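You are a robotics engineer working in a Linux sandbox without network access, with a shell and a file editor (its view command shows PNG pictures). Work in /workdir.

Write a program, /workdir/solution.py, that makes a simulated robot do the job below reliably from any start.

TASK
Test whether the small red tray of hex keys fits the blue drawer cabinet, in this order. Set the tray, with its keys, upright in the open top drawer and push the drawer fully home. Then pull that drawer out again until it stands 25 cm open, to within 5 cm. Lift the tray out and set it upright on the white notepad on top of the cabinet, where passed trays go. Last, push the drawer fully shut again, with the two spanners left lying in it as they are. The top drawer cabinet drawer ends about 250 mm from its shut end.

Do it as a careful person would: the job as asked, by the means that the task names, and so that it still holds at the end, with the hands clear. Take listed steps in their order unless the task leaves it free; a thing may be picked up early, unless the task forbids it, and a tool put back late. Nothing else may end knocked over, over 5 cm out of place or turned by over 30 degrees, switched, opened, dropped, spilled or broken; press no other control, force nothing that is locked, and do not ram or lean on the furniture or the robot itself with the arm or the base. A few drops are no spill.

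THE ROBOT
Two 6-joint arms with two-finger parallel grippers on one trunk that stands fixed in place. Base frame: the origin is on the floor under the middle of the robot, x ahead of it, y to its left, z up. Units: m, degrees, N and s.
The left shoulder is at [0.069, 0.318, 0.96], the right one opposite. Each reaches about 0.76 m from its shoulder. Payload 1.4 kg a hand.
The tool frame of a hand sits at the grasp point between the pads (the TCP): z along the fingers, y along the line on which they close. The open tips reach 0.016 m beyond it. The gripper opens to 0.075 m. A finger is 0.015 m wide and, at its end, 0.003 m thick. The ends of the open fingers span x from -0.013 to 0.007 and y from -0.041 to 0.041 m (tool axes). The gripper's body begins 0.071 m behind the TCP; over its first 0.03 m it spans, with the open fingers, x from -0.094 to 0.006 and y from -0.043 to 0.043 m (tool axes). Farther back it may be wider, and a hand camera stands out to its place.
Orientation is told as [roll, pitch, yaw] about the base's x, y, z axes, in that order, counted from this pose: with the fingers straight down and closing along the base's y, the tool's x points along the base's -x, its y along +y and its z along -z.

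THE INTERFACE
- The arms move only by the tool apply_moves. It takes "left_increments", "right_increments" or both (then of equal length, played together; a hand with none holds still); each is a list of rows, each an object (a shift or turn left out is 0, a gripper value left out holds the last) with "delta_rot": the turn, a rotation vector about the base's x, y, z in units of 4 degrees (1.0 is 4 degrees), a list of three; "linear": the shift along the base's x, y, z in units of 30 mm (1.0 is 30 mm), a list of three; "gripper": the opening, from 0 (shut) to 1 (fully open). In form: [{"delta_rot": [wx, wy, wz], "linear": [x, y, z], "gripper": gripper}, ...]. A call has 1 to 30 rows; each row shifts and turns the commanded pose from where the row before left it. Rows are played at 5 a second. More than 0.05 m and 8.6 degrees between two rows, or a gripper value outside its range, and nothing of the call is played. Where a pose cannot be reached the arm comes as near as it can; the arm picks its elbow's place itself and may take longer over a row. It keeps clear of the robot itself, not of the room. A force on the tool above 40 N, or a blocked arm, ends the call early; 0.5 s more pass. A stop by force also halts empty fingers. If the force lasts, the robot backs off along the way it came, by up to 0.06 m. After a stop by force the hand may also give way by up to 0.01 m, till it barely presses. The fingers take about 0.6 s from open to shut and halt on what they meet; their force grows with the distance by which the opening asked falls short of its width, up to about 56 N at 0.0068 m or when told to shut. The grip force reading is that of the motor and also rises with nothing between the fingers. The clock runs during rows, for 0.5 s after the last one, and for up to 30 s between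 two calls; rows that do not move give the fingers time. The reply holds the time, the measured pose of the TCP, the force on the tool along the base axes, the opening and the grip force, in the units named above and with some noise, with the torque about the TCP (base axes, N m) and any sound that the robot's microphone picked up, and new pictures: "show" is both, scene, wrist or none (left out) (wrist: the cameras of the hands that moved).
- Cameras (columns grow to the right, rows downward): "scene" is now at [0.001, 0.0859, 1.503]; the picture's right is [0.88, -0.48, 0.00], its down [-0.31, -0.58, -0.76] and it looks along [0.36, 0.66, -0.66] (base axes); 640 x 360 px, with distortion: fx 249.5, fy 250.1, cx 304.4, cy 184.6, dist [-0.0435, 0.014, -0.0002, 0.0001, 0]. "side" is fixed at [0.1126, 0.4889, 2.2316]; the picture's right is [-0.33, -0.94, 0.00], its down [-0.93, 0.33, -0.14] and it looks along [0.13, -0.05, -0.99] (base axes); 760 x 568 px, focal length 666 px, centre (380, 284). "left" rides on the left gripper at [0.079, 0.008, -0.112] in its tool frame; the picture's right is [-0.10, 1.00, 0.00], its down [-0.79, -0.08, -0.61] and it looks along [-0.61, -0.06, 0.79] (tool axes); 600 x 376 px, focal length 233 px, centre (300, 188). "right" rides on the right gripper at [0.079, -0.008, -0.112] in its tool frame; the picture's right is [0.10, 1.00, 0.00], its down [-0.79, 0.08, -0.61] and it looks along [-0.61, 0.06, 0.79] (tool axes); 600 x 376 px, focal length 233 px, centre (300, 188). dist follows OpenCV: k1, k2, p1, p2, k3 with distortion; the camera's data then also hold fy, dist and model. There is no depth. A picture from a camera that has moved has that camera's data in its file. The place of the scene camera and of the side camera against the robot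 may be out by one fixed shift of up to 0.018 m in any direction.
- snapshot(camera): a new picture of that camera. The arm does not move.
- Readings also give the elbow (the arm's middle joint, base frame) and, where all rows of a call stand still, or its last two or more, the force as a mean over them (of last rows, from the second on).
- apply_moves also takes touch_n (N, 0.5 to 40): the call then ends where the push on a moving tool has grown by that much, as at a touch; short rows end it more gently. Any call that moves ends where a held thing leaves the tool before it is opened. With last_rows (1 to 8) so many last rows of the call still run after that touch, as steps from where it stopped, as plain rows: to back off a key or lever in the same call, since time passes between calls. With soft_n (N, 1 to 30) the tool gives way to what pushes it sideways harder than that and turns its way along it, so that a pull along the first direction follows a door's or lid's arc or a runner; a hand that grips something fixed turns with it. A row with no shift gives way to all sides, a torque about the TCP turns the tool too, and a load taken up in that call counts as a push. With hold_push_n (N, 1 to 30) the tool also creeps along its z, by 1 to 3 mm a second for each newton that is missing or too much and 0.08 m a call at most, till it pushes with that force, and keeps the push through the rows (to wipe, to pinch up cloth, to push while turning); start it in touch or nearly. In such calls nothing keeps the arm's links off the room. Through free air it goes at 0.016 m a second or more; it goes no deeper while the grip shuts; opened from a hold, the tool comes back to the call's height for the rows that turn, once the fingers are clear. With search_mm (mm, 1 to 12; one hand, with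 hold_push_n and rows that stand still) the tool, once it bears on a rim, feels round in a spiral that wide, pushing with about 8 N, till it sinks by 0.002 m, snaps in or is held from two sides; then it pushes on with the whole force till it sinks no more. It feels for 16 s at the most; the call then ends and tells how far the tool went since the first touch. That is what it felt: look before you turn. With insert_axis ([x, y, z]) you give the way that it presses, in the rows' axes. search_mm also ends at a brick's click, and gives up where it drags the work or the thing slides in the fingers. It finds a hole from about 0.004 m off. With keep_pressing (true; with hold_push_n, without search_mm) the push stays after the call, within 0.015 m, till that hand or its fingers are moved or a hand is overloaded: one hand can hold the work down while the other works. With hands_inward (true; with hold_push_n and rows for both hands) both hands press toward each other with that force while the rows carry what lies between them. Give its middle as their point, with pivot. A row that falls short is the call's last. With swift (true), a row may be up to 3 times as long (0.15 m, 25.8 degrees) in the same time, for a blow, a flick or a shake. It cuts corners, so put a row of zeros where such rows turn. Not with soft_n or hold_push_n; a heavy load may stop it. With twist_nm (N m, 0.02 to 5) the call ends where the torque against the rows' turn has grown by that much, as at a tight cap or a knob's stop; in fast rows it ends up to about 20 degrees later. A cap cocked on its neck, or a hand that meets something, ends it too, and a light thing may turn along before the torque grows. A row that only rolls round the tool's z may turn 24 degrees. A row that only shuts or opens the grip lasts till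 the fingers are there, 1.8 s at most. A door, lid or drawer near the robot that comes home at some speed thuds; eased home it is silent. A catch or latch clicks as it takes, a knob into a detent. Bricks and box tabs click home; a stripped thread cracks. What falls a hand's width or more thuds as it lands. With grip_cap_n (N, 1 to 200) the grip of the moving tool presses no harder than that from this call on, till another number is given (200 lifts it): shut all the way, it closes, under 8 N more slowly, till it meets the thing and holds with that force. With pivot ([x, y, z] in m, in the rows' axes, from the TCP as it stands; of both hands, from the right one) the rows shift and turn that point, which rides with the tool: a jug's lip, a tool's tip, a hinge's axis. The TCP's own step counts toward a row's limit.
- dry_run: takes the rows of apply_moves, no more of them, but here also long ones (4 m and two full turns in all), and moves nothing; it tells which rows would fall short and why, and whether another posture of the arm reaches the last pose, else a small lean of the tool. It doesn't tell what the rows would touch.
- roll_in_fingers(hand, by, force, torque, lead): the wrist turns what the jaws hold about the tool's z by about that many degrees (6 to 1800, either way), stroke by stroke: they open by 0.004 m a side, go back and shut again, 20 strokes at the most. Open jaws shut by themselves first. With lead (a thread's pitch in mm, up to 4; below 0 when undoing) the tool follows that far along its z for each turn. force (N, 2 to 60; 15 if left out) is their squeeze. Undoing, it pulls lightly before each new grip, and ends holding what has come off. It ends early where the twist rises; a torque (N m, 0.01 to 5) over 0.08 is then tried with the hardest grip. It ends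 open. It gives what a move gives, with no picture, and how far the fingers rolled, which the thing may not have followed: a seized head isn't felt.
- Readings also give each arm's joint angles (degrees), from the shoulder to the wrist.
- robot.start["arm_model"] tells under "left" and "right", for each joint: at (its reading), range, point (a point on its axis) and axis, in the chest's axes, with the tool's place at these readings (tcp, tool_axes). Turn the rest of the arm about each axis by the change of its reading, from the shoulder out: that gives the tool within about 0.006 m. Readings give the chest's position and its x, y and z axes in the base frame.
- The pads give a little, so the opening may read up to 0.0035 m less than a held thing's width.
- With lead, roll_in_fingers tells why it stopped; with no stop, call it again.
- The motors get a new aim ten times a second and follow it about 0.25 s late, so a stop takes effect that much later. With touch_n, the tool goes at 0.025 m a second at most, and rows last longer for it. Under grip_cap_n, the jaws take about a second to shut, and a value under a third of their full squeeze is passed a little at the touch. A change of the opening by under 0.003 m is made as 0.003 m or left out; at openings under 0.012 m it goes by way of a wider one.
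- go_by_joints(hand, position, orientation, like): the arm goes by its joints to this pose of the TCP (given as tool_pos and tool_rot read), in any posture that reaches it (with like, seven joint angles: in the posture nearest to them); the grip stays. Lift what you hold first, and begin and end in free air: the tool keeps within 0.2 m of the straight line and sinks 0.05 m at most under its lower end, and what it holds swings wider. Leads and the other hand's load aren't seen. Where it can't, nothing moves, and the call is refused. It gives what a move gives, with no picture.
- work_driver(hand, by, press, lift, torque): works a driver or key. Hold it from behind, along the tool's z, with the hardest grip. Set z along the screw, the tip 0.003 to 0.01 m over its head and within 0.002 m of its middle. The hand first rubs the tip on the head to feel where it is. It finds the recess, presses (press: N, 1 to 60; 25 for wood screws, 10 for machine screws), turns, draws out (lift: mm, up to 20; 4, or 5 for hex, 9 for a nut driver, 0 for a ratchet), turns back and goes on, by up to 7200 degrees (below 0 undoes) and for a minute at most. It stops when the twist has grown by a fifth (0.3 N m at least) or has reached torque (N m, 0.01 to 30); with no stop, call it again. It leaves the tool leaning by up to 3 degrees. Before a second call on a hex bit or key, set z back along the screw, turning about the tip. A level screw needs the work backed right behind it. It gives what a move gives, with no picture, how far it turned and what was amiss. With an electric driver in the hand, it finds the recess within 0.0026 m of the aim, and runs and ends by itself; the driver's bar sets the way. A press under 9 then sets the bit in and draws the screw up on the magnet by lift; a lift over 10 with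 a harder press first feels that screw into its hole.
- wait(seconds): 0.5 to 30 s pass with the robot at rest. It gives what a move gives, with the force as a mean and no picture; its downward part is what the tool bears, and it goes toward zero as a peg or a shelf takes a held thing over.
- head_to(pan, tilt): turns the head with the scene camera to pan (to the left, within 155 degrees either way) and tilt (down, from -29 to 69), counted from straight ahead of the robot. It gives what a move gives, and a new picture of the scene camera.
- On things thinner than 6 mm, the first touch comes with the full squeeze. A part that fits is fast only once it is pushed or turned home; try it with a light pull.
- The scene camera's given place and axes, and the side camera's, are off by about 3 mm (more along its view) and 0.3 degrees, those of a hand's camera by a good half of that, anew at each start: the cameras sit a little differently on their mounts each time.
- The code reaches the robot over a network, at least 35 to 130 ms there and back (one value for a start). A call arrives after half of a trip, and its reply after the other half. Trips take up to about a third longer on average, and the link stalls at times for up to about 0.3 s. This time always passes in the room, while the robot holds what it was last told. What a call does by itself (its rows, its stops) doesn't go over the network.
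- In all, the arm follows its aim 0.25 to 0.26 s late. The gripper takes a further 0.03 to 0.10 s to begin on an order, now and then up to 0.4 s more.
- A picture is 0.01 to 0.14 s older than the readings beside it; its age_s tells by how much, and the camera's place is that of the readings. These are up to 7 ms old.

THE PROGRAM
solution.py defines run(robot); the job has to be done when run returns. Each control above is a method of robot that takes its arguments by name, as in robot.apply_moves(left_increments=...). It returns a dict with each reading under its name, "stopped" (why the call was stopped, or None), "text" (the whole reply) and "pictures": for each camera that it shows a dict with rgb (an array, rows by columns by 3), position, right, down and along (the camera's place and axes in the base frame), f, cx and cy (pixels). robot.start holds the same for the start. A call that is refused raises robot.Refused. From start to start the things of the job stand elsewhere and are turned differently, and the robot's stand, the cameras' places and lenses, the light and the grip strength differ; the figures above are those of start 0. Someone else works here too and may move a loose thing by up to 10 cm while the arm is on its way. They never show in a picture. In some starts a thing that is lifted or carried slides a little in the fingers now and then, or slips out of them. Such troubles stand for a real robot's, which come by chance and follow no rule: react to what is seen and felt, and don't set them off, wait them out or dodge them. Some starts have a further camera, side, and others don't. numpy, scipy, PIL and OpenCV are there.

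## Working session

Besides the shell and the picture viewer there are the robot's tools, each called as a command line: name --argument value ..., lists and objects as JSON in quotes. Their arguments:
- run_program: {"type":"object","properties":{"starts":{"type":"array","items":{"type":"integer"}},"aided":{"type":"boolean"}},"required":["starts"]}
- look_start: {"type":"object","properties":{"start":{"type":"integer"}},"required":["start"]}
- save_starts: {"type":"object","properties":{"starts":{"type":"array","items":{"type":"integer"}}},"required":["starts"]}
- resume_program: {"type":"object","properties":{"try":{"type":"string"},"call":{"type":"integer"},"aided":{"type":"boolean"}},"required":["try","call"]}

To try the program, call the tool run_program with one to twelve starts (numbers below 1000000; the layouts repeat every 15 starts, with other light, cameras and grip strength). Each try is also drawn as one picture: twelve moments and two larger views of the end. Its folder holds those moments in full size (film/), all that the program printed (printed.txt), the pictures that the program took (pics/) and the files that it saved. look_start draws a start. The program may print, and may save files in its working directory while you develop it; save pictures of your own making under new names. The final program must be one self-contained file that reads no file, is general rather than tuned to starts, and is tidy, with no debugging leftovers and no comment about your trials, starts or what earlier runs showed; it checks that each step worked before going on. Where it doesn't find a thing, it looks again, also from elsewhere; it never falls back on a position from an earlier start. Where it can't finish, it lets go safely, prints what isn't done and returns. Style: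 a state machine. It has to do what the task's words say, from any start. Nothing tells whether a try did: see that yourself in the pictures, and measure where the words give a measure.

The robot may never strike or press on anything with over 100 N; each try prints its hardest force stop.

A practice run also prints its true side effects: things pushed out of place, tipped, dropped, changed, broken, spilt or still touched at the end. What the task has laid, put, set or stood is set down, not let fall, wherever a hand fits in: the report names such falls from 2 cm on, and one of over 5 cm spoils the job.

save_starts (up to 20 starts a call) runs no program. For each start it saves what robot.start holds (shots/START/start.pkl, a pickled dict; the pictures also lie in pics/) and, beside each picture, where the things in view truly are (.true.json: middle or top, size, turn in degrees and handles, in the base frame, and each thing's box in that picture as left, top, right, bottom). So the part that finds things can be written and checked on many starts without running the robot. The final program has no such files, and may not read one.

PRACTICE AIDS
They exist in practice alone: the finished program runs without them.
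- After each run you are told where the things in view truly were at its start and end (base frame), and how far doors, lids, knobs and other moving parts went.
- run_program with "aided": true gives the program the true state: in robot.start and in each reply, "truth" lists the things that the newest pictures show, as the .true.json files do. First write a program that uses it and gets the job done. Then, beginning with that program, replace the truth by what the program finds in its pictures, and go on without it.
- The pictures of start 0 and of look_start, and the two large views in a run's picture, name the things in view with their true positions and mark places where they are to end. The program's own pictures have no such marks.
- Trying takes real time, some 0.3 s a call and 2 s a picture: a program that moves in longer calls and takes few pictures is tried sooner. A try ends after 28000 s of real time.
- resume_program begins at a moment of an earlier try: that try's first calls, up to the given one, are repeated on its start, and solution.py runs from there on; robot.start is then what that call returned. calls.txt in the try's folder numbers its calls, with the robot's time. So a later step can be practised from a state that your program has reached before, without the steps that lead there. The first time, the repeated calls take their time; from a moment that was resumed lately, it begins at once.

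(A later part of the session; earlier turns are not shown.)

```bash
cd /workdir && cat src/c_see.py
```

```text
# ---------------------------------------------------------------------------------------------------------
# Seeing: the things are coloured boxes. Templates find them, then their outlines are fitted to the pictures.
# ---------------------------------------------------------------------------------------------------------
EDGE_STEP = {"red": 3.5, "blue": 3.5, "white": 12.0}


def camera_pose(picture):
    axes = np.column_stack([picture["right"], picture["down"], picture["along"]])
    return frame(picture["position"], Rotation.from_matrix(axes).as_matrix())


class View:
    """One picture, its colour maps and its camera."""

    def __init__(self, picture):
        self.pose = camera_pose(picture)
        self.focal = np.array([picture["f"], picture.get("fy", picture["f"])])
        self.centre = np.array([picture["cx"], picture["cy"]]) - 0.5
        self.dist = np.zeros(5) if picture.get("dist") is None else np.array(picture["dist"], float)
        rgb = picture["rgb"].astype(np.float32)
        self.size = np.array(rgb.shape[1::-1])
        shares = (rgb + 8) / (rgb.mean(2, keepdims=True) + 8)
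        rgb /= np.median(shares[np.ptp(shares, axis=2) <= np.percentile(np.ptp(shares, axis=2), 60)], axis=0)
        r, g, b = rgb.transpose(2, 0, 1)
        self.maps = {"red": np.maximum(r - g, 0), "blue": np.maximum(b - r, 0), "white": rgb.min(2)}
        r, g, b = cv2.GaussianBlur(rgb, (0, 0), 0.8).transpose(2, 0, 1)
        self.light = (r + g + b) / 3
        self.red = (r - np.maximum(g, b)) / (r + g + 30) > 0.14
        self.blue = (b - r) / (b + r + 30) > 0.14
        self.hidden = np.zeros(self.light.shape, np.uint8)

    def edge_distances(self):
        """For each colour and eight directions, how far each pixel is from where the colour ends that way."""
        distances = []
        for name, step in EDGE_STEP.items():
            smooth = cv2.GaussianBlur(self.maps[name], (0, 0), 1.2)
            fall = np.int16(-100 / step * np.stack(np.gradient(smooth)[::-1], -1))
            edges, heading = cv2.Canny(fall[..., 0].copy(), fall[..., 1].copy(), 70, 130, L2gradient=True), bearing(fall)
            for direction in range(0, 360, 45):
                elsewhere = (edges == 0) | (np.abs(wrap(heading - direction)) > 35)
                distances.append(cv2.distanceTransform(np.uint8(elsewhere), cv2.DIST_L2, 3))
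        return np.where(ndimage.binary_erosion(self.hidden == 0), distances, np.nan)

    def bend(self, xy):
        k1, k2, p1, p2, k3 = self.dist
        x, y = xy[..., 0], xy[..., 1]
        r2 = np.minimum(x * x + y * y, 4.0)
        g = 1 + r2 * (k1 + r2 * (k2 + r2 * k3))
        return np.stack([x * g + 2 * p1 * x * y + p2 * (r2 + 2 * x * x),
                         y * g + p1 * (r2 + 2 * y * y) + 2 * p2 * x * y], -1)

    def project(self, points, pose=None):
        local = apply(invert(self.pose if pose is None else pose), points)
        return self.bend(local[..., :2] / np.maximum(local[..., 2:], 1e-4)) * self.focal + self.centre

    def rays(self, pixels):
        xy = seen = (pixels - self.centre) / self.focal
        for _ in range(8):
            xy = xy + seen - self.bend(xy)
        return unit(vector(xy[..., 0], xy[..., 1], 1) @ self.pose[:3, :3].T)

    @staticmethod
    def sample(image, pixels, order=1):
        return ndimage.map_coordinates(image, [pixels[..., 1], pixels[..., 0]], order=order, output=np.float32)

    def shows(self, pixels):
        return ((pixels > 2) & (pixels < self.size - 3)).all(-1) & (self.sample(self.hidden, pixels, 0) == 0)

    def hide(self, points, margin):
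        """Marks the convex shape of these points, and some pixels round it, as covered by the robot."""
        points = points[apply(invert(self.pose), points)[:, 2] > 0.01]
        if len(points):
            hull = cv2.convexHull(np.clip(self.project(points), -5000, 5000).astype(np.int32))
            cv2.fillConvexPoly(self.hidden, hull, 1)
            cv2.polylines(self.hidden, [hull], True, 1, 2 * int(margin))

    def cast(self, boxes, rays):
        """How far each ray goes, and the colour that it meets."""
        distances = np.array([box.hit(place_of(self.pose), rays) for box in boxes])
        nearest = distances.min(0)
        return nearest, np.where(np.isfinite(nearest), np.array([box.colour for box in boxes])[distances.argmin(0)], "")


class Plan:
    """A view laid flat on a level rectangle, as seen from above."""

    def __init__(self, view, pose, xs, ys, z, cell, boxes=()):
        self.view, self.pose, self.z, self.cell = view, pose, z, cell
        self.x, self.y = np.meshgrid(np.arange(*xs, cell), np.arange(*ys, cell), indexing="ij")
        points = apply(pose, vector(self.x, self.y, z).reshape(-1, 3))
        self.pixels = view.project(points).reshape(self.x.shape + (2,))
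        self.seen = view.shows(self.pixels)
        if boxes:
            sight = points - place_of(view.pose)
            self.seen &= (view.cast(boxes, unit(sight))[0] > length(sight) - 0.005).reshape(self.x.shape)

    def of(self, image):
        return self.view.sample(image.astype(np.float32), self.pixels) * self.seen

    def match(self, layers, reach, yaws):
        """The best score and pose of a template. Each layer pairs a map with the template's weights at x and y."""
        steps = np.arange(-int(reach / self.cell), int(reach / self.cell) + 1) * self.cell
        points = vector(*np.meshgrid(steps, steps, indexing="ij"), 0)
        best = (-np.inf, None)
        for yaw in yaws:
            x, y, _ = np.moveaxis(points @ turn(2, yaw), -1, 0)
            score = sum(cv2.filter2D(np.float32(image), -1, np.float32(weights(x, y)), borderType=cv2.BORDER_CONSTANT)
                        for image, weights in layers)
            at = np.unravel_index(score.argmax(), score.shape)
            if score[at] > best[0]:
                best = (score[at], self.pose @ flat(self.x[at], self.y[at], 0, yaw))
        return best


def band(x, y, size, inner, outer):
    """Weights that sum to one, between two distances outside the edge of a centred rectangle."""
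    outside = np.maximum(np.abs(x) - size[0] / 2, np.abs(y) - size[1] / 2)
    inside = (outside > inner) & (outside <= outer)
    return inside / inside.sum()


def search_cabinet(view):
    """The cabinet's top is a rectangle with a blue border and no blue within. Its front faces the robot."""
    plan = Plan(view, np.eye(4), (-0.6, 1.4), (-1.4, 1.4), (TOP_Z + RIM_Z) / 2, 0.008)
    blue, size = ndimage.maximum_filter(plan.of(view.blue), 3), (2 * HALF_WIDTH, DEPTH)
    score, pose = plan.match([(blue, lambda x, y: band(x, y, size, -0.012, 0) - band(x, y, size, -0.08, -0.035))],
                             0.43, range(0, 180, 2))
    if score < 0.4:
        return None
    return pose @ flat(0, 0, 0, 0 if invert(pose)[1, 3] < 0 else 180) @ frame([0, -DEPTH / 2, 0])


def search_opening(view, cabinet):
    """The opening at which the drawer best explains where the picture is blue."""
    plan = Plan(view, cabinet, (-FRONT_HALF, FRONT_HALF), (-TRAVEL - 0.1, 0.02), FRONT_Z[1], 0.006)
    pixels = plan.pixels[::4][plan.seen[::4]]
    rays, blue = view.rays(pixels), view.sample(view.blue.astype(np.uint8), pixels, 0) > 0

    def score(opening):
        colour = view.cast(cabinet_boxes(cabinet) + drawer_boxes(cabinet @ frame([0, -opening, 0])), rays)[1]
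        plain = np.isin(colour, ("dark", "metal", ""))
        return np.where(blue, 1, -1)[colour == "blue"].sum() + np.where(blue, -1, 0.05)[plain].sum()

    return max(np.arange(0, TRAVEL + 0.001, 0.005), key=score)


def search_pad(view, cabinet):
    """A white rectangle with a red binding at one end. Red on the white may be the tray."""
    plan = Plan(view, cabinet, (-HALF_WIDTH, HALF_WIDTH), (0, DEPTH), PAD_Z, 0.003)
    if not plan.seen.any():
        return None
    mat, red = np.median(plan.of(view.light)[plan.seen]), plan.of(view.red)
    white = plan.of((view.light > 1.4 * mat + 35) & ~view.red & ~view.blue)

    def sheet(x, y):
        return band(x, y + BINDING / 2, PAD[:2] - [0, BINDING], -1, 0)

    def binding(x, y):
        return band(x, y - (PAD[1] - BINDING) / 2, (PAD[0], BINDING), -1, 0)

    score, pose = plan.match([(white, lambda x, y: sheet(x, y) - 0.3 * binding(x, y) - band(x, y, PAD, 0.004, 0.014)),
                              (red, lambda x, y: 0.4 * sheet(x, y) + 0.3 * binding(x, y))], 0.11, range(0, 360, 4))
    return shifted(pose, TOP_Z * UP) if score > 0.55 else None


def search_tray(view, cabinet, boxes):
    """A red rectangle, other than the notepad's binding, on the drawer's floor, the cabinet's top or the notepad."""
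    found, pads = [], [box for box in boxes if box.part == "pad"]
    solid = cv2.morphologyEx(view.red.astype(np.uint8), cv2.MORPH_CLOSE, np.ones((7, 7), np.uint8))
    rows, columns = np.nonzero(solid)
    on_binding = view.cast(boxes, view.rays(np.column_stack([columns, rows])))[1] == "red"
    solid[rows[on_binding], columns[on_binding]] = 0
    for z, half, ys in ((TOP_Z, HALF_WIDTH, (-0.02, DEPTH)), (FLOOR_Z, INSIDE_HALF, (-TRAVEL, 0.1))):
        plan = Plan(view, cabinet, (-half, half), ys, z + 0.012, 0.003, boxes)
        score, pose = plan.match([(plan.of(solid), lambda x, y: band(x, y, TRAY, -1, 0) - band(x, y, TRAY, 0.008, 0.02))],
                                 0.1, range(0, 180, 4))
        found.append((score, shifted(pose, z * UP)))
    score, pose = max(found, key=lambda pair: pair[0])
    if pads and distance_to(pads, place_of(pose)) < 0.01:
        sight = place_of(pose) - place_of(view.pose)
        pose = shifted(pose, PAD[2] * sight / sight[2])
    return pose if score > 0.45 else None


def keys_show(view, tray):
    """Whether dark keys break up the tray's red, as they do only while it is upright and holds them."""
    red = view.sample(view.maps["red"], view.project(apply(tray, tray_points(-0.012) + 0.016 * UP)))
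    return np.percentile(red, 10) < 0.85 * np.percentile(red, 90)


def clutter_map(view, drawer, boxes):
    """A function that tells, for points, how likely something lies on the drawer's floor there."""
    plan = Plan(view, drawer, (-INSIDE_HALF, INSIDE_HALF), (0, TRAVEL), FLOOR_Z + 0.005, 0.004, boxes)
    light = cv2.medianBlur(view.light, 3)
    busy = plan.of(np.abs(view.light - cv2.medianBlur(np.uint8(np.clip(light, 0, 255)), 15)) > 6 + 0.12 * light)
    inner = ndimage.binary_erosion(plan.seen, iterations=3)
    likely = np.where(inner, ndimage.gaussian_filter(busy * inner, 2), 0.02)

    def at(points):
        cells = (apply(invert(drawer), points)[..., :2] + [INSIDE_HALF, 0]) / plan.cell
        return ndimage.map_coordinates(likely, np.moveaxis(cells, -1, 0), order=1, mode="nearest")

    return at


def outline(view, boxes):
    """Visible points where red, white or blue ends: the points, their parts, colours and outward pixel normals."""
    points, tangents, corners, radii, parts = [], [], [], [], []
    for box, axis, a, b in itertools.product(boxes, range(3), (-1, 1), (-1, 1)):
        size, (i, j) = box.high - box.low, ((axis + 1) % 3, (axis + 2) % 3)
        count = max(2, int(size[axis] / (0.003 if box.part in ("tray", "pad") else 0.008)))
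        f = np.zeros((count, 3))
        f[:, axis], f[:, i], f[:, j] = np.linspace(-0.9, 0.9, count), a, b
        points.append(apply(box.pose, (box.low + box.high + f * size) / 2))
        tangents += [box.pose[:3, axis]] * count
        corners += [box.pose[:3, [i, j]].T] * count
        radii += [0 if box.part != "tray" else 0.005 if axis == 2 else 0.003 if f[0, 2] < 0 else 0.0015] * count
        parts += [box.part] * count
    points = np.vstack(points)
    lowest = np.where(np.array(parts) == "cabinet", BEAM_Z, FRONT_Z[0]) - 0.001
    keep = (points[:, 2] > lowest) & view.shows(view.project(points))
    points, tangents, corners, radii, parts = (np.array(a)[keep] for a in (points, tangents, corners, radii, parts))
    sight = points - place_of(view.pose)
    across = unit(np.cross(sight, tangents))
    (depth_a, side_a), (depth_b, side_b), (_, far_a), (_, far_b) = (
        view.cast(boxes, unit(sight) + s * across) for s in (3e-4, -3e-4, 2 / view.focal[0], -2 / view.focal[0]))
    usable = np.abs(np.minimum(depth_a, depth_b) - length(sight)) < np.where(parts == "tray", 0.007, 0.003)
    usable &= (side_a != side_b) & (side_a == far_a) & (side_b == far_b) & (side_a != "mixed") & (side_b != "mixed")
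    colours = np.full(len(points), "", "U5")
    for name in ("blue", "white", "red"):
        colours[usable & ((side_a == name) | (side_b == name))] = name
    across *= np.where(side_b == colours, 1, -1)[:, None]
    points -= across * (radii * (np.abs(dot(corners, across[:, None])).sum(1) - 1))[:, None]
    normals = unit(view.project(points + 1e-4 * across) - view.project(points))
    return tuple(a[colours != ""] for a in (points, parts, colours, normals))


def rough_fit(view, pixels, motions, colours, normals, weights, caps):
    """The likeliest change of the unknowns that lays an outline on edges, found by ever narrower random trials.

    The unknowns have a spread of one, and motions tells how each of them moves each of the outline's pixels."""
    chosen = np.linspace(0, 1, 200) * weights.sum()
    chosen = np.minimum(np.searchsorted(np.cumsum(weights), chosen), len(pixels) - 1)
    kinds = 8 * (colours[chosen, None] == list(EDGE_STEP)).argmax(1) + np.int32(np.round(bearing(normals[chosen]) / 45)) % 8
    _, sizes, ways = np.linalg.svd(motions[chosen].reshape(-1, motions.shape[-1]), full_matrices=False)
    ways = ways[:max(2, np.sum(sizes > np.sqrt(len(chosen))))]
    random, mean, cov = np.random.default_rng(0), np.zeros(len(ways)), 2 * np.eye(len(ways))
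    for cap in caps:
        trials = random.multivariate_normal(mean, cov, 2000)
        at = pixels[chosen] + np.moveaxis(motions[chosen] @ (trials @ ways).T, -1, 0)
        columns, rows = np.moveaxis(np.clip(at + 0.5, 0, view.size - 1).astype(int), -1, 0)
        misses = np.nan_to_num(np.minimum(view.edge_distances[kinds, rows, columns] / cap, 1), nan=0.6)
        best = trials[np.argsort(2 * weights.sum() * misses.mean(1) + dot(trials, trials))[:60]]
        mean, cov = best.mean(0), 1.5 * np.cov(best.T)
    return best[0] @ ways


def find_edges(view, pixels, colours, normals, reach):
    """Where each colour really ends along its normal, within reach pixels; NaN where it does not."""
    steps = np.arange(-reach - 2, reach + 2.01, 0.25)
    lines = pixels[:, None] + steps[:, None] * normals[:, None]
    levels = np.zeros(lines.shape[:2], np.float32)
    for name in set(colours):
        levels[colours == name] = view.sample(view.maps[name], lines[colours == name]) / EDGE_STEP[name]
    fall = -4 * ndimage.gaussian_filter1d(levels, 3.2, axis=1, order=1)
    best = (fall * np.exp(-0.5 * (steps / reach) ** 2)).argmax(1)
    rows = np.arange(len(best))
    good = (fall[rows, best] > 1) & view.shows(lines[rows, best]) & (np.abs(steps[best]) <= reach)
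    return np.where(good[:, None], lines[rows, best], np.nan)


class Belief:
    """One Gaussian over where the things are and by how much the cameras and the working arm's readings are off.

    Each entry has six numbers: a shift and a turn from its anchor frame, or an angle for each joint."""

    NAMES = ("cabinet", "drawer", "tray", "pad", "head", "lens", "offsets", "play")
    PLAY = np.array([0.25, 0.5, 0.5, 0.7, 0.6, 0.6])

    def __init__(self):
        self.slots = {name: slice(6 * i, 6 * i + 6) for i, name in enumerate(self.NAMES)}
        self.mean, self.cov = np.zeros(6 * len(self.NAMES)), np.zeros((6 * len(self.NAMES),) * 2)
        self.anchors, self.arm, self.holding, self.last_q = {}, None, False, FOLDED
        self.loosen("head", [0.01, 0.01, 0.007, 0.3, 0.3, 0.3])
        self.loosen("lens", [0.001, 0.001, 0.0015, 0.2, 0.2, 0.2])
        self.loosen("offsets", [1.0, 1.2, 1.2, 2.5, 2.2, 2.5])
        self.loosen("play", self.PLAY)
        self.mean[self.slots["offsets"]] = [0, 0.6, -0.4, 1.0, 0, 0]

    def loosen(self, name, spread):
        self.cov[self.slots[name], self.slots[name]] += np.diag(np.square(spread))

    def put(self, name, anchor, spread):
        """Starts afresh with a thing: the drawer's anchor is in the cabinet's frame, a held tray's in the tool's."""
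        slot = self.slots[name]
        self.anchors[name], self.mean[slot], self.cov[slot], self.cov[:, slot] = anchor, 0, 0, 0
        self.loosen(name, spread)

    def deviation(self, name, x):
        values = x[self.slots[name]]
        return frame(values[:3], Rotation.from_rotvec(values[3:], degrees=True).as_matrix())

    def arm_error(self, x):
        return x[self.slots["offsets"]] + x[self.slots["play"]]

    def tool(self, x):
        return self.arm.forward(self.arm.q - self.arm.error + self.arm_error(x))

    def pose(self, name, x=None):
        x = self.mean if x is None else x
        pose = self.anchors[name] @ self.deviation(name, x)
        if name == "drawer":
            return self.pose("cabinet", x) @ pose
        return self.tool(x) @ pose if name == "tray" and self.holding else pose

    def boxes(self, *names, x=None):
        return [box for name in names or SHAPES if name in self.anchors for box in SHAPES[name](self.pose(name, x))]

    def head_camera(self, given, x):
        error = self.deviation("head", x)
        return shifted(given, place_of(error)) @ frame(rotation=error[:3, :3])

    def note_motion(self):
        """The play and sag of the joints change as the arm moves, so what was known of them fades."""
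        kept = 0.95 * np.exp(-np.abs(self.arm.q - self.last_q).max() / 40)
        slot, self.last_q = self.slots["play"], self.arm.q
        self.mean[slot] *= kept
        self.cov[slot] *= kept
        self.cov[:, slot] *= kept
        self.loosen("play", self.PLAY * np.sqrt(1 - kept ** 2))

    def fit(self, view, camera, needed):
        """Fits the outlines to a view whose pose is camera(x), if it shows the needed parts. Tells whether it does."""
        values, vectors = np.linalg.eigh(self.cov)
        root = (vectors * np.sqrt(np.abs(values)))[:, values > 1e-10]
        z = np.zeros(root.shape[1])
        for reach in (None, 6, 4, 3, 2):
            x = self.mean + root @ z
            view.pose = camera(x)
            points, parts, colours, normals = outline(view, self.boxes(x=x))
            if len(points) < 10:
                return False
            groups = {str(name): parts == name for name in set(parts)}
            weights = sum(group * min(1, 25 / group.sum()) for group in groups.values())
            local = {name: apply(invert(self.pose(name, x)), points[group]) for name, group in groups.items()}

            def project(x):
                moved = np.zeros(points.shape)
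                for name, group in groups.items():
                    moved[group] = apply(self.pose(name, x), local[name])
                return view.project(moved, camera(x))

            pixels = project(x)
            motions = np.stack([project(x + 0.01 * way) - pixels for way in root.T], -1) / 0.01
            if reach is None:
                z = rough_fit(view, pixels, motions, colours, normals, weights, (24, 16, 12, 8, 6, 4, 3))
                continue
            noise = reach / 4 + 0.0005 * view.focal[0] / length(points - place_of(view.pose))
            misses = dot(pixels - find_edges(view, pixels, colours, normals, reach), normals) / noise
            slopes = (motions * normals[..., None]).sum(1) / noise[:, None]
            weights, misses = weights * np.isfinite(misses), np.nan_to_num(misses, nan=99)
            change, left = np.zeros(len(z)), misses
            for _ in range(6):
                weighted = slopes.T * weights / (1 + left ** 2)
                information = np.eye(len(z)) + weighted @ slopes
                change = -np.linalg.solve(information, weighted @ misses + z)
                left = misses + slopes @ change
            z = z + change
        shares = {name: np.mean(np.abs(left[group]) < 1.5) for name, group in groups.items() if group.sum() >= 15}
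        shown = all(shares.get(name, 0) > 0.7 for name in needed) and shares.get("cabinet", 1) > 0.5
        if shown:
            self.mean, self.cov = self.mean + root @ z, root @ np.linalg.solve(information, root.T)
        view.pose = camera(self.mean)
        return shown
```

```bash
cd /workdir && cat src/d_plan.py; cat dev/debug.py dev/faults.py; cat dev/lg.sh; ls runs
```

```text
# ---------------------------------------------------------------------------------------------------------
# Planning. A grip is the tool's pose in the tray's frame, with the fingers leaning along the tray's x or y.
# ---------------------------------------------------------------------------------------------------------
HALF_TURNS = flat(0, 0, 0, np.array([0, 180]))
GRIP_HEIGHT, PINCH_HEIGHT, PINCH_GAP = 0.004, 0.008, 0.018
CARRY_Z = PAD_Z + 0.022
HOVER = (0.035, 0.025)
RAIL_BITE, STAND_OFF, PULLED = 0.022, 0.022, TEST_OPENING + 0.012
PUSH_HEIGHT, RUN_UP, ON_PAD = 0.008, 0.012, 0.018


def width_grips():
    """Grips across the tray's width, and how much each one adds to the reach of upright fingers."""
    back, lean = grid((0.0, 0.022, 0.04), (10, 25, 35, 43, 50))
    return hand_pose(FINGER_CORNER, vector(-back, 0, GRIP_HEIGHT), 0, lean), back + 0.0045 * lean


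def wall_grips():
    """Pinches of an end wall."""
    end, lean = grid((-1, 1), (10, 25, 35, 43, 50))
    return hand_pose(FINGER_CORNER, vector(end * (TRAY[0] - TRAY_WALL) / 2, 0, PINCH_HEIGHT), 90, lean)


def within_pad(pad, points):
    """How far points lie within the notepad's edge, as seen from above."""
    return (PAD[:2] / 2 - np.abs(apply(invert(pad), points)[..., :2])).min(-1)


def resting(tray, boxes):
    """The tray as it comes to lie on the boxes under it: as low as they let its middle sink."""
    points, above = tray_points(-0.003, cell=0.005), levelled(tray, tray[2, 3] + 0.02)
    depths = np.min([box.hit(apply(above, points), -UP) for box in boxes], axis=0).clip(max=1)
    a, b, z = linprog([0, 0, 1], -(points + UP), depths.clip(max=depths.min() + 0.03), bounds=(None, None)).x
    return above @ frame(z * UP, turn(1, -np.degrees(np.arctan(a))) @ turn(0, np.degrees(np.arctan(b))))


def raised(tools, tray_z, heights):
    return np.stack([shifted(tools, (z - tray_z) * UP) for z in heights], -3)


def comfort(ease, room):
    """Higher is better; minus infinity where the arm cannot reach or has no room."""
    return np.where((ease > 0.004) & (room > 0.005), np.minimum(ease, 0.02) + 2 * np.minimum(room, 0.016), -np.inf)


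def grip_comfort(arm, boxes, trays, grips):
    """For each tray pose and grip, how well the hand can come down to the tray and lift it above the cabinet."""
    tools, z = trays[..., None, :, :] @ grips, trays[..., 2, 3].mean()
    heights = np.linspace(z, CARRY_Z, 2 if z > BEAM_Z else 5)
    return comfort(*arm.margins(np.concatenate([raised(tools, z, heights), backed(tools, *HOVER)[..., None, :, :]], -3),
                                boxes))


def first_carry(arm, boxes, scores, tray, goals, grips, height=CARRY_Z):
    """The best-scored (half turn, goal, grip) whose way across is free too."""
    for index in np.argsort(-scores, axis=None)[:60]:
        half, goal, grip = np.unravel_index(index, scores.shape)
        if not np.isfinite(scores[half, goal, grip]):
            break
        ends = levelled(tray @ HALF_TURNS[half], height), at_height(goals[goal], height)
        way = blend(*(end @ grips[grip] for end in ends), 10)
        if np.isfinite(comfort(*arm.margins(way[None], boxes))[0]):
            return HALF_TURNS[half] @ grips[grip], goals[goal] @ HALF_TURNS[half]
    return None


def within_drawer(trays, drawer):
    """Whether trays lie in the part of the drawer that stands out, with room for the fingers round them."""
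    x, y, _ = np.moveaxis(apply(invert(drawer) @ trays, tray_points(0.018)), -1, 0)
    return ((np.abs(x) < INSIDE_HALF) & (y > FRONT_THICK + 0.01) & (y < TEST_OPENING)).all(1)


def on_bare_top(trays, cabinet, pad):
    x, y, _ = np.moveaxis(apply(invert(cabinet) @ trays, tray_points(0.012)), -1, 0)
    apart = distance_to(pad_boxes(pad), apply(trays, tray_points()))
    return ((np.abs(x) < HALF_WIDTH - RIM) & (y > 0) & (y < DEPTH) & (apart > 0.015)).all(1)


def plan_stowing(arm, boxes, tray, drawer, clutter):
    """A grip and a bare spot of the drawer from where the tray can later be taken with a long reach."""
    grips, gain = width_grips()
    x, y, yaw = grid(np.arange(-0.24, 0.25, 0.015), np.arange(0.06, TEST_OPENING - 0.04, 0.015), np.arange(0, 360, 10))
    spots = drawer @ flat(x, y, FLOOR_Z, yaw)
    spots = spots[np.abs(wrap(yaw_of(spots) - bearing(place_of(spots) - arm.base))) < 50]
    spots = spots[within_drawer(spots, drawer)]
    here = grip_comfort(arm, boxes, tray @ HALF_TURNS, grips)
    if not np.isfinite(here).any():
        return None
    busy = clutter(apply(spots, np.vstack([tray_points(0.015), tray_points()[:35] - [0.06, 0, 0]]))).mean(1)
    spots, busy = spots[busy < busy.min() + 0.03], busy[busy < busy.min() + 0.03]
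    there = grip_comfort(arm, boxes, spots, grips)
    worth = (there + gain).max(1) - 2 * busy - 0.04 * length(place_of(spots) - place_of(tray))
    scores = here[:, None] + (there + worth[:, None]) + 0.15 * grips[:, 0, 3]
    return first_carry(arm, boxes, scores, tray, spots, grips)


def plan_turning(arm, boxes, tray, cost_of):
    """A pinch and a nearby place where the tray lies better for a grip across its width."""
    x, y, yaw = grid(np.arange(-0.1, 0.101, 0.02), np.arange(-0.1, 0.101, 0.02), np.arange(-75, 76, 15))
    z = TOP_Z if tray[2, 3] > BEAM_Z else FLOOR_Z
    goals = flat(tray[0, 3] + x, tray[1, 3] + y, z, yaw_of(tray) + yaw)
    effort = cost_of(goals) + 0.1 * np.hypot(x, y) + 0.0001 * np.abs(yaw)
    goals, effort = goals[np.isfinite(effort)], effort[np.isfinite(effort)]
    if not len(goals):
        return None
    goals, pinches = np.concatenate([goals, goals @ HALF_TURNS[1]]), wall_grips()
    grips, gain = width_grips()
    afterwards = (grip_comfort(arm, boxes, goals, grips) + gain * (z == FLOOR_Z)).reshape(2, len(effort), -1).max((0, 2))
    scores = grip_comfort(arm, boxes, tray @ HALF_TURNS, pinches)[:, None] + grip_comfort(arm, boxes, goals, pinches)
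    scores += np.tile(2 * afterwards - effort, 2)[:, None]
    scores[0, len(effort):] = scores[1, :len(effort)] = -np.inf
    return first_carry(arm, boxes, scores, tray, goals, pinches, tray[2, 3] + 0.003)


def places_at_pad(arm, boxes, pad, grips):
    """Places on or short of the notepad's middle, with the tray pointing at it, and their worth for each grip.

    The tray's far end has to be borne by the notepad. Raising that end lets the hand lean, and so reach, farther."""
    straight, half = bearing(place_of(pad) - arm.base), TRAY[0] / 2
    yaw, short, rise = grid(straight + np.arange(-40, 41, 5), np.arange(0, 0.15, 0.004), (0, 5))
    near_ends = flat(pad[0, 3], pad[1, 3], PAD_Z, yaw) @ frame(vector(-short - half, 0, 0), turn(1, -rise))
    goals = near_ends @ frame([half, 0, 0])
    far_end = apply(goals, vector(half - 0.006, np.linspace(-0.022, 0.022, 5), 0))
    borne = np.where(short < 0.03, 1, (within_pad(pad, far_end) > 0).mean(-1))
    teetering = np.abs(within_pad(pad, place_of(goals))) < 0.008
    askew = np.abs(wrap(yaw - yaw_of(pad) - 90, 180))
    cost = 3 * short + 0.02 * rise + 0.0002 * askew + 0.1 * teetering - 0.03 * borne
    goals, cost = goals[borne > 0.5], cost[borne > 0.5]
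    ease, room = arm.margins(raised(goals[:, None] @ grips, PAD_Z, (PAD_Z, CARRY_Z)), boxes)
    worth = comfort(ease - 0.003, room) - cost[:, None]
    if not np.isfinite(worth.max()):
        raise Trouble("the notepad is out of reach")
    return goals, worth


def plan_passing(arm, boxes, tray, pad):
    """A grip and a place as near to the notepad's middle as the arm reaches."""
    grips = width_grips()[0]
    goals, there = places_at_pad(arm, boxes, pad, grips)
    scores = grip_comfort(arm, boxes, tray @ HALF_TURNS, grips)[:, None] + there + 0.15 * grips[:, 0, 3]
    return first_carry(arm, boxes, scores, tray, goals, grips)


def plan_place(arm, boxes, pad, grip):
    """The same place for a tray that is already held."""
    half = HALF_TURNS[int(grip[0, 2] < 0)]
    goals, worth = places_at_pad(arm, boxes, pad, (half @ grip)[None])
    return goals[worth.argmax()] @ half


def way_to_pad(arm, tray, pad):
    """The tray's frame with x pointing away from the arm, and how far ahead and aside the notepad's middle is."""
    tray = tray @ HALF_TURNS[int(dot(tray[:3, 0], place_of(tray) - arm.base) < 0)]
    return (tray, *place_of(invert(tray) @ pad)[:2])


def plan_stroke(arm, tray, pad, short):
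    """Where the fingertips start and end the next push on the tray, and where they will be after the last one."""
    tray, ahead, aside = way_to_pad(arm, tray, pad)
    steer, left = np.clip(aside / max(ahead, 0.02), -0.4, 0.4), max(ahead - short, 0)
    contact = np.array([-TRAY[0] / 2, -0.06 * steer, PUSH_HEIGHT])
    stroke = apply(tray, contact + np.outer([-RUN_UP, min(left, 0.03), left], unit(np.array([1, steer, 0]))))
    stroke[2, 2] = PAD_Z + PUSH_HEIGHT
    return stroke


def plan_nudge(arm, boxes, tray, pad):
    """The turn of the shut hand that pushes the tray best, and how far short of the notepad's middle it must stop."""
    aside, lean, roll = (values[:, None] for values in grid((-15, 0, 15), (45, 52, 58, 63, 67), (-90, 90)))
    for short in np.arange(0, 0.05, 0.005):
        stroke = plan_stroke(arm, tray, pad, short)
        tools = hand_pose(FINGER_END, stroke, bearing(stroke[1] - stroke[0]) + aside, lean, roll)
        turning = np.abs(arm.inverse(tools[:, 0])[:, 5] - arm.q[5])
        scores = comfort(*arm.margins(tools, boxes, 0.0)) - 0.0005 * np.abs(aside[:, 0]) - 0.0001 * turning
        if np.isfinite(scores.max()):
            return tools[scores.argmax(), 0, :3, :3], short
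    raise Trouble("the notepad is out of reach")


def plan_parking(arm, boxes, cabinet, eye):
    """The posture in which the arm hides the least of the cabinet's top and drawer from the head."""
    postures = np.array([[swing, *fold, 0, 0] for swing in range(-130, 131, 10) for fold in FOLDS])
    postures = postures[arm.clearance(postures, boxes) > 0.04]
    x, y = grid(np.linspace(-HALF_WIDTH, HALF_WIDTH, 9), np.linspace(-0.3, DEPTH, 9))
    sights = unit(apply(cabinet, vector(x, y, np.where(y < 0, SIDE_Z, TOP_Z))) - eye)
    centres, radii = arm.balls(postures, FULL_GAP)
    hidden = (length(np.cross((centres - eye)[:, :, None], sights)) < radii[:, None] + 0.03).any(1).mean(1)
    return postures[(hidden + 0.0004 * np.abs(postures[:, 0] - yaw_of(cabinet) - 90) + 0.0001 * postures[:, 1]).argmin()]


def plan_drawer_hand(arm, boxes, cabinet, opening):
    """The pose, in the drawer's frame, of the level hand with its fingertips at the face of the rail."""
    x, aside, roll = grid(np.arange(-0.24, 0.25, 0.03), np.arange(-45, 46, 5), (-90, 90))
    tools = hand_pose(FINGER_END, vector(x, -RAIL_OUT, np.mean(RAIL_Z)), 90 + aside, 90, roll)
    stages = np.stack([shifted(tools, [0, y, 0]) for y in (RAIL_BITE, -STAND_OFF)], 1)
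    scores = -0.0008 * np.abs(aside) - 0.03 * np.abs(x)
    for out in np.linspace(0, max(opening, PULLED), 3):
        drawer = cabinet @ frame([0, -out, 0])
        ease, room = arm.margins(drawer @ stages, boxes + drawer_boxes(drawer))
        scores = scores + comfort(ease - 0.004, room - 0.002)
    if not np.isfinite(scores.max()):
        raise Trouble("the drawer's rail is out of reach")
    return tools[scores.argmax()]




# ---- development wrapper ----
import pickle, traceback, time
_LOG = open('log.txt', 'w')
_D = {'n': 0, 'truth': {}, 'job': None, 'clock': 0, 'pic': None}
def _log(*a):
    print(f"[{_D['clock']:6.1f}]", *a, file=_LOG, flush=True)
def _r(v, k=1, d=1): return np.round(np.asarray(v, float) * k, d).tolist()
class _Proxy:
    def __init__(s, r): s._r = r; s.start = r.start; s.Refused = r.Refused; s._note(r.start); s.calls = 0
    def _note(s, rep):
        _D['clock'] = rep.get('clock', _D['clock'])
        for t in rep.get('truth') or []: _D['truth'][t['name']] = dict(t, at=_D['clock'])
        if rep.get('pictures'): _D['pic'] = list(rep['pictures'].values())[0]
    def __getattr__(s, n):
        f = getattr(s._r, n)
        def g(**k):
            rep = f(**k); s.calls += 1; s._note(rep)
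            ex = [l for l in rep['text'].split('\n') if l and not l.startswith(('left_', 'right_', 'chest', 'head', 'clock', 'right joints', 'left joints', 'stops so', 'picture', 'scene', 'left:', 'right:'))]
            if ex and n == 'apply_moves': _log('   TEXT', ex)
            return rep
        return g
def _cab():
    T = _D['truth']; ins = T.get('top drawer cabinet drawer inside'); dr = T.get('top drawer cabinet drawer')
    if 'C' not in _D and ins and dr: _D['C'] = flat(*dr['handles'][0][:2], 0, ins['yaw']) @ frame([0, dr['now'] + .032, 0])
    return _D.get('C')
def _state():
    b = _D['job'].belief; out = []
    if 'cabinet' not in b.anchors: return ''
    c = invert(b.pose('cabinet')); C = _cab()
    for n, tn in (('tray', 'hex key tray'), ('pad', 'notepad')):
        if n in b.anchors:
            p = c @ b.pose(n); s = f"{n} {_r(place_of(p), 1000)} y{yaw_of(p):.0f} t{tilt_of(p):.1f}"
            t = _D['truth'].get(tn)
            if t and C is not None:
                q = invert(C) @ flat(*t['centre'], t['yaw']); mid = apply(p, [[0, 0, .009 if n == 'tray' else .004]])[0]
                s += f" err{_r(mid - place_of(q), 1000, 0)} {wrap(yaw_of(p) - yaw_of(q), 180):.0f} T{t['tilt']}"
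            out.append(s)
    t = _D['truth'].get('top drawer cabinet drawer')
    if 'drawer' in b.anchors: out.append(f"open {_D['job'].opening * 1000:.1f}" + (f" ({t['now'] * 1000:.1f})" if t else ''))
    return ' | '.join(out)
_fit = Belief.fit
def _dfit(s, view, camera, needed):
    job = _D['job']; wrist = view.size[0] == 600
    snap = dict(pic=_D['pic'], mean=s.mean.copy(), cov=s.cov.copy(), anchors=dict(s.anchors), holding=s.holding, needed=needed, hidden=view.hidden, truth=dict(_D['truth']),
                side=job.arm and job.arm.side, read=job.arm and job.arm.read_pose, mount=job.mount, wrist=wrist, start={k: v for k, v in job.robot.start.items() if k != 'pictures'})
    ok = _fit(s, view, camera, needed); sh = _D.pop('shares', {})
    _D['n'] += 1; n = _D['n']
    pickle.dump(snap, open(f'fit{n:03d}.pkl', 'wb'))
    if wrist or needed[0] == 'tray' or not ok: _log(f"  fit{n:03d}", 'W' if wrist else 'S', list(needed), {k[:3]: round(float(v), 2) for k, v in sorted(sh.items())}, _state(), ('dq %s' % _r(s.arm_error(s.mean))) if wrist else '')
    if wrist or needed[0] == 'tray' or sh.get(needed[0], 0) < .7:
        im = (255 * (_D['pic']['rgb'][..., ::-1] / 255.) ** .7).astype(np.uint8).copy()
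        try:
            pose = view.pose; view.pose = camera(s.mean)
            P, parts, col, N = outline(view, s.boxes())
            for p, c in zip(view.project(P), col): cv2.circle(im, tuple(np.round(p).astype(int).tolist()), 0, {'red': (0, 255, 0), 'white': (255, 0, 255), 'blue': (0, 255, 255)}[c], 1)
            view.pose = pose
        except Exception as e: _log('draw', e)
        if wrist: im = im[::-1, ::-1].copy()
        cv2.putText(im, f"{n} t={_D['clock']:.0f}", (3, 14), 0, .5, (0, 255, 0)); cv2.imwrite(f'ov{n:03d}.png', im)
    return ok
Belief.fit = _dfit
_play = Arm.play
def _dplay(s, aims, **o):
    try: _play(s, aims)
    finally: _dlog(s, aims)
def _dlog(s, aims, o='', r=''):
    j = _D['job']
    c = invert(j.belief.pose('cabinet')) if 'cabinet' in j.belief.anchors else np.eye(4)
    _log(f"    #{s.robot.calls} {s.side[0]} n{len(aims)} tip", _r(apply(c @ s.pose, [FINGER_CORNER])[0], 1000), 'lag', _r(c[:3, :3] @ (place_of(aims[-1]) - place_of(s.read_pose)), 1000), 'F', _r(c[:3, :3] @ s.reply[s.side + '_contact_force']), 'gap', s.gap, 'q', _r(s.q, 1, 0), o or '', r or '')
Arm.play = _dplay
def _wrap(name):
    f = getattr(Job, name)
    def g(s, *a, **k):
        _log('>>', name, _state() if name in ('stow', 'push', 'pull', 'pass_tray', 'nudge', 'let_go') else '')
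        try: return f(s, *a, **k)
        except Trouble as e: _log('!! TROUBLE', name, e); raise
    setattr(Job, name, g)
for _n in ('fold', 'look', 'stow', 'push', 'pull', 'pass_tray', 'nudge', 'turn_tray', 'take', 'hold_over', 'set_down', 'let_go', 'put_back', 'lower_here'): _wrap(_n)
def run(robot):
    job = _D['job'] = Job(_Proxy(robot))
    try: job.run()
    except Exception: _log(traceback.format_exc()); print(traceback.format_exc()[-900:])
    _log('END', _state()); print({k.name: v for k, v in job.tries.items()}, 'cpu %.0f' % time.process_time())

# ---- fault injection (practice only) ----
_F = {'n': 0}
def _once(k):
    if k in _F: return False
    _F[k] = 1; return True
if 'far' in FAULT:
    _pap = places_at_pad
    def places_at_pad(arm, boxes, pad, grips):
        m = arm.margins
        arm.margins = lambda *a: (lambda e, r: (e - 0.022, r))(*m(*a))
        try: return _pap(arm, boxes, pad, grips)
        finally: del arm.margins
if 'nohead' in FAULT:
    _sv = Job.surveys
    def _surveys(s):
        for i, v in enumerate(_sv(s)):
            if i >= 2 or s.clutter is None: yield v
    Job.surveys = _surveys
if 'moved' in FAULT:
    _tk = Job.take
    def _take(s, grip, *a):
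        _F['n'] += 1
        if _F['n'] == 1: s.lay_tray(shifted(s.belief.pose('tray'), s.belief.pose('cabinet')[:3, :3] @ [-0.05, -0.03, 0]), 0.002, 1)
        if s.tested and _once('pad'): s.belief.put('pad', shifted(s.belief.pose('pad'), s.belief.pose('cabinet')[:3, :3] @ [0.07, -0.02, 0]), [.002, .002, 0, 0, 0, 1])
        return _tk(s, grip, *a)
    Job.take = _take
if 'skew' in FAULT:
    _ps = plan_stowing
    def plan_stowing(arm, boxes, tray, drawer, clutter):
        grips = width_grips()[0]
        x, y, yaw = grid(np.arange(0.0, 0.25, 0.015), np.arange(0.06, 0.2, 0.015), np.arange(0, 360, 10))
        spots = drawer @ flat(x, y, FLOOR_Z, yaw)
        off = np.abs(wrap(yaw_of(spots) - bearing(place_of(spots) - arm.base)))
        spots = spots[(off > 40) & (off < 100) & within_drawer(spots, drawer)]
        here = grip_comfort(arm, boxes, tray @ HALF_TURNS, grips)
        if not np.isfinite(here).any(): return None
        busy = clutter(apply(spots, tray_points(0.015))).mean(1); spots = spots[busy < busy.min() + .02]
        there = grip_comfort(arm, boxes, spots, grips)
        sc = here[:, None] + there - 3 * (there + width_grips()[1]).max(1, initial=0)[:, None]
        return first_carry(arm, boxes, sc, tray, spots, grips)
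for _f in FAULT:
    if _f.startswith('drop'):
        _ho = Job.hold_over
        def _hold(s, place, grip, f=_f):
            if f == 'drop_in' and not s.tested and length((place_of(place) - place_of(s.belief.pose('tray')))[:2]) > .1 and _once(f): frac = 1
            elif f == 'drop_edge' and length((place_of(place) - place_of(s.belief.pose('tray')))[:2]) > .1 and _once(f):
                c = invert(s.belief.pose('cabinet')); a, b = (c @ s.belief.pose('tray'))[1, 3], (c @ place)[1, 3]; frac = (a - .03) / (a - b)
            elif f == 'drop_out' and s.tested and _once(f): frac = .45
            elif f == 'drop_pad' and s.tested and length((place_of(place) - place_of(s.belief.pose('tray')))[:2]) > .1 and _once(f): frac = .8
            else: return _ho(s, place, grip)
            s.arm.glide(blend(s.arm.pose, place @ grip, 101)[int(100 * frac)]); _log('FAULT', f)
            s.arm.set_gap(FULL_GAP); s.arm.set_gap(0.0)
            return _ho(s, place, grip)
        Job.hold_over = _hold
#!/bin/sh
# lg.sh RUN [from] [to] [pattern]
grep -v TEXT /workdir/runs/$1*/log.txt | awk -v a=${2:-0} -v b=${3:-99999} '{t=$0; sub(/^\[ */,"",t); t=t+0; if (t>=a && t<=b) print}' | grep -E "${4:-.}" | sed -e 's/\.0\b//g' -e "s/[',]//g" -e 's/stopped in //' -e 's/^\[ */[/' -e 's/   */ /g' | cut -c1-${W:-210}
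003_start1
004_start1
005_start0
005_start1
005_start3
006_start1
007_start0
007_start1
007_start18
008_start0
008_start2
008_start3
008_start4
008_start7
008_start9
009_start0
009_start1
010_start0
010_start1
011_start0
011_start1
011_start3
011_start9
012_start10
012_start11
012_start12
012_start14
012_start15
012_start16
012_start2
012_start4
012_start5
012_start6
012_start7
012_start8
013_start11
013_start14
013_start17
013_start19
013_start20
013_start21
013_start22
013_start4
013_start7
013_start8
014_start30
014_start31
014_start32
014_start33
014_start34
014_start35
014_start36
014_start37
014_start38
014_start39
014_start40
014_start41
015_start14
015_start3
015_start5
015_start9
016_start3
016_start5
016_start9
017_start0
017_start1
017_start10
017_start6
```

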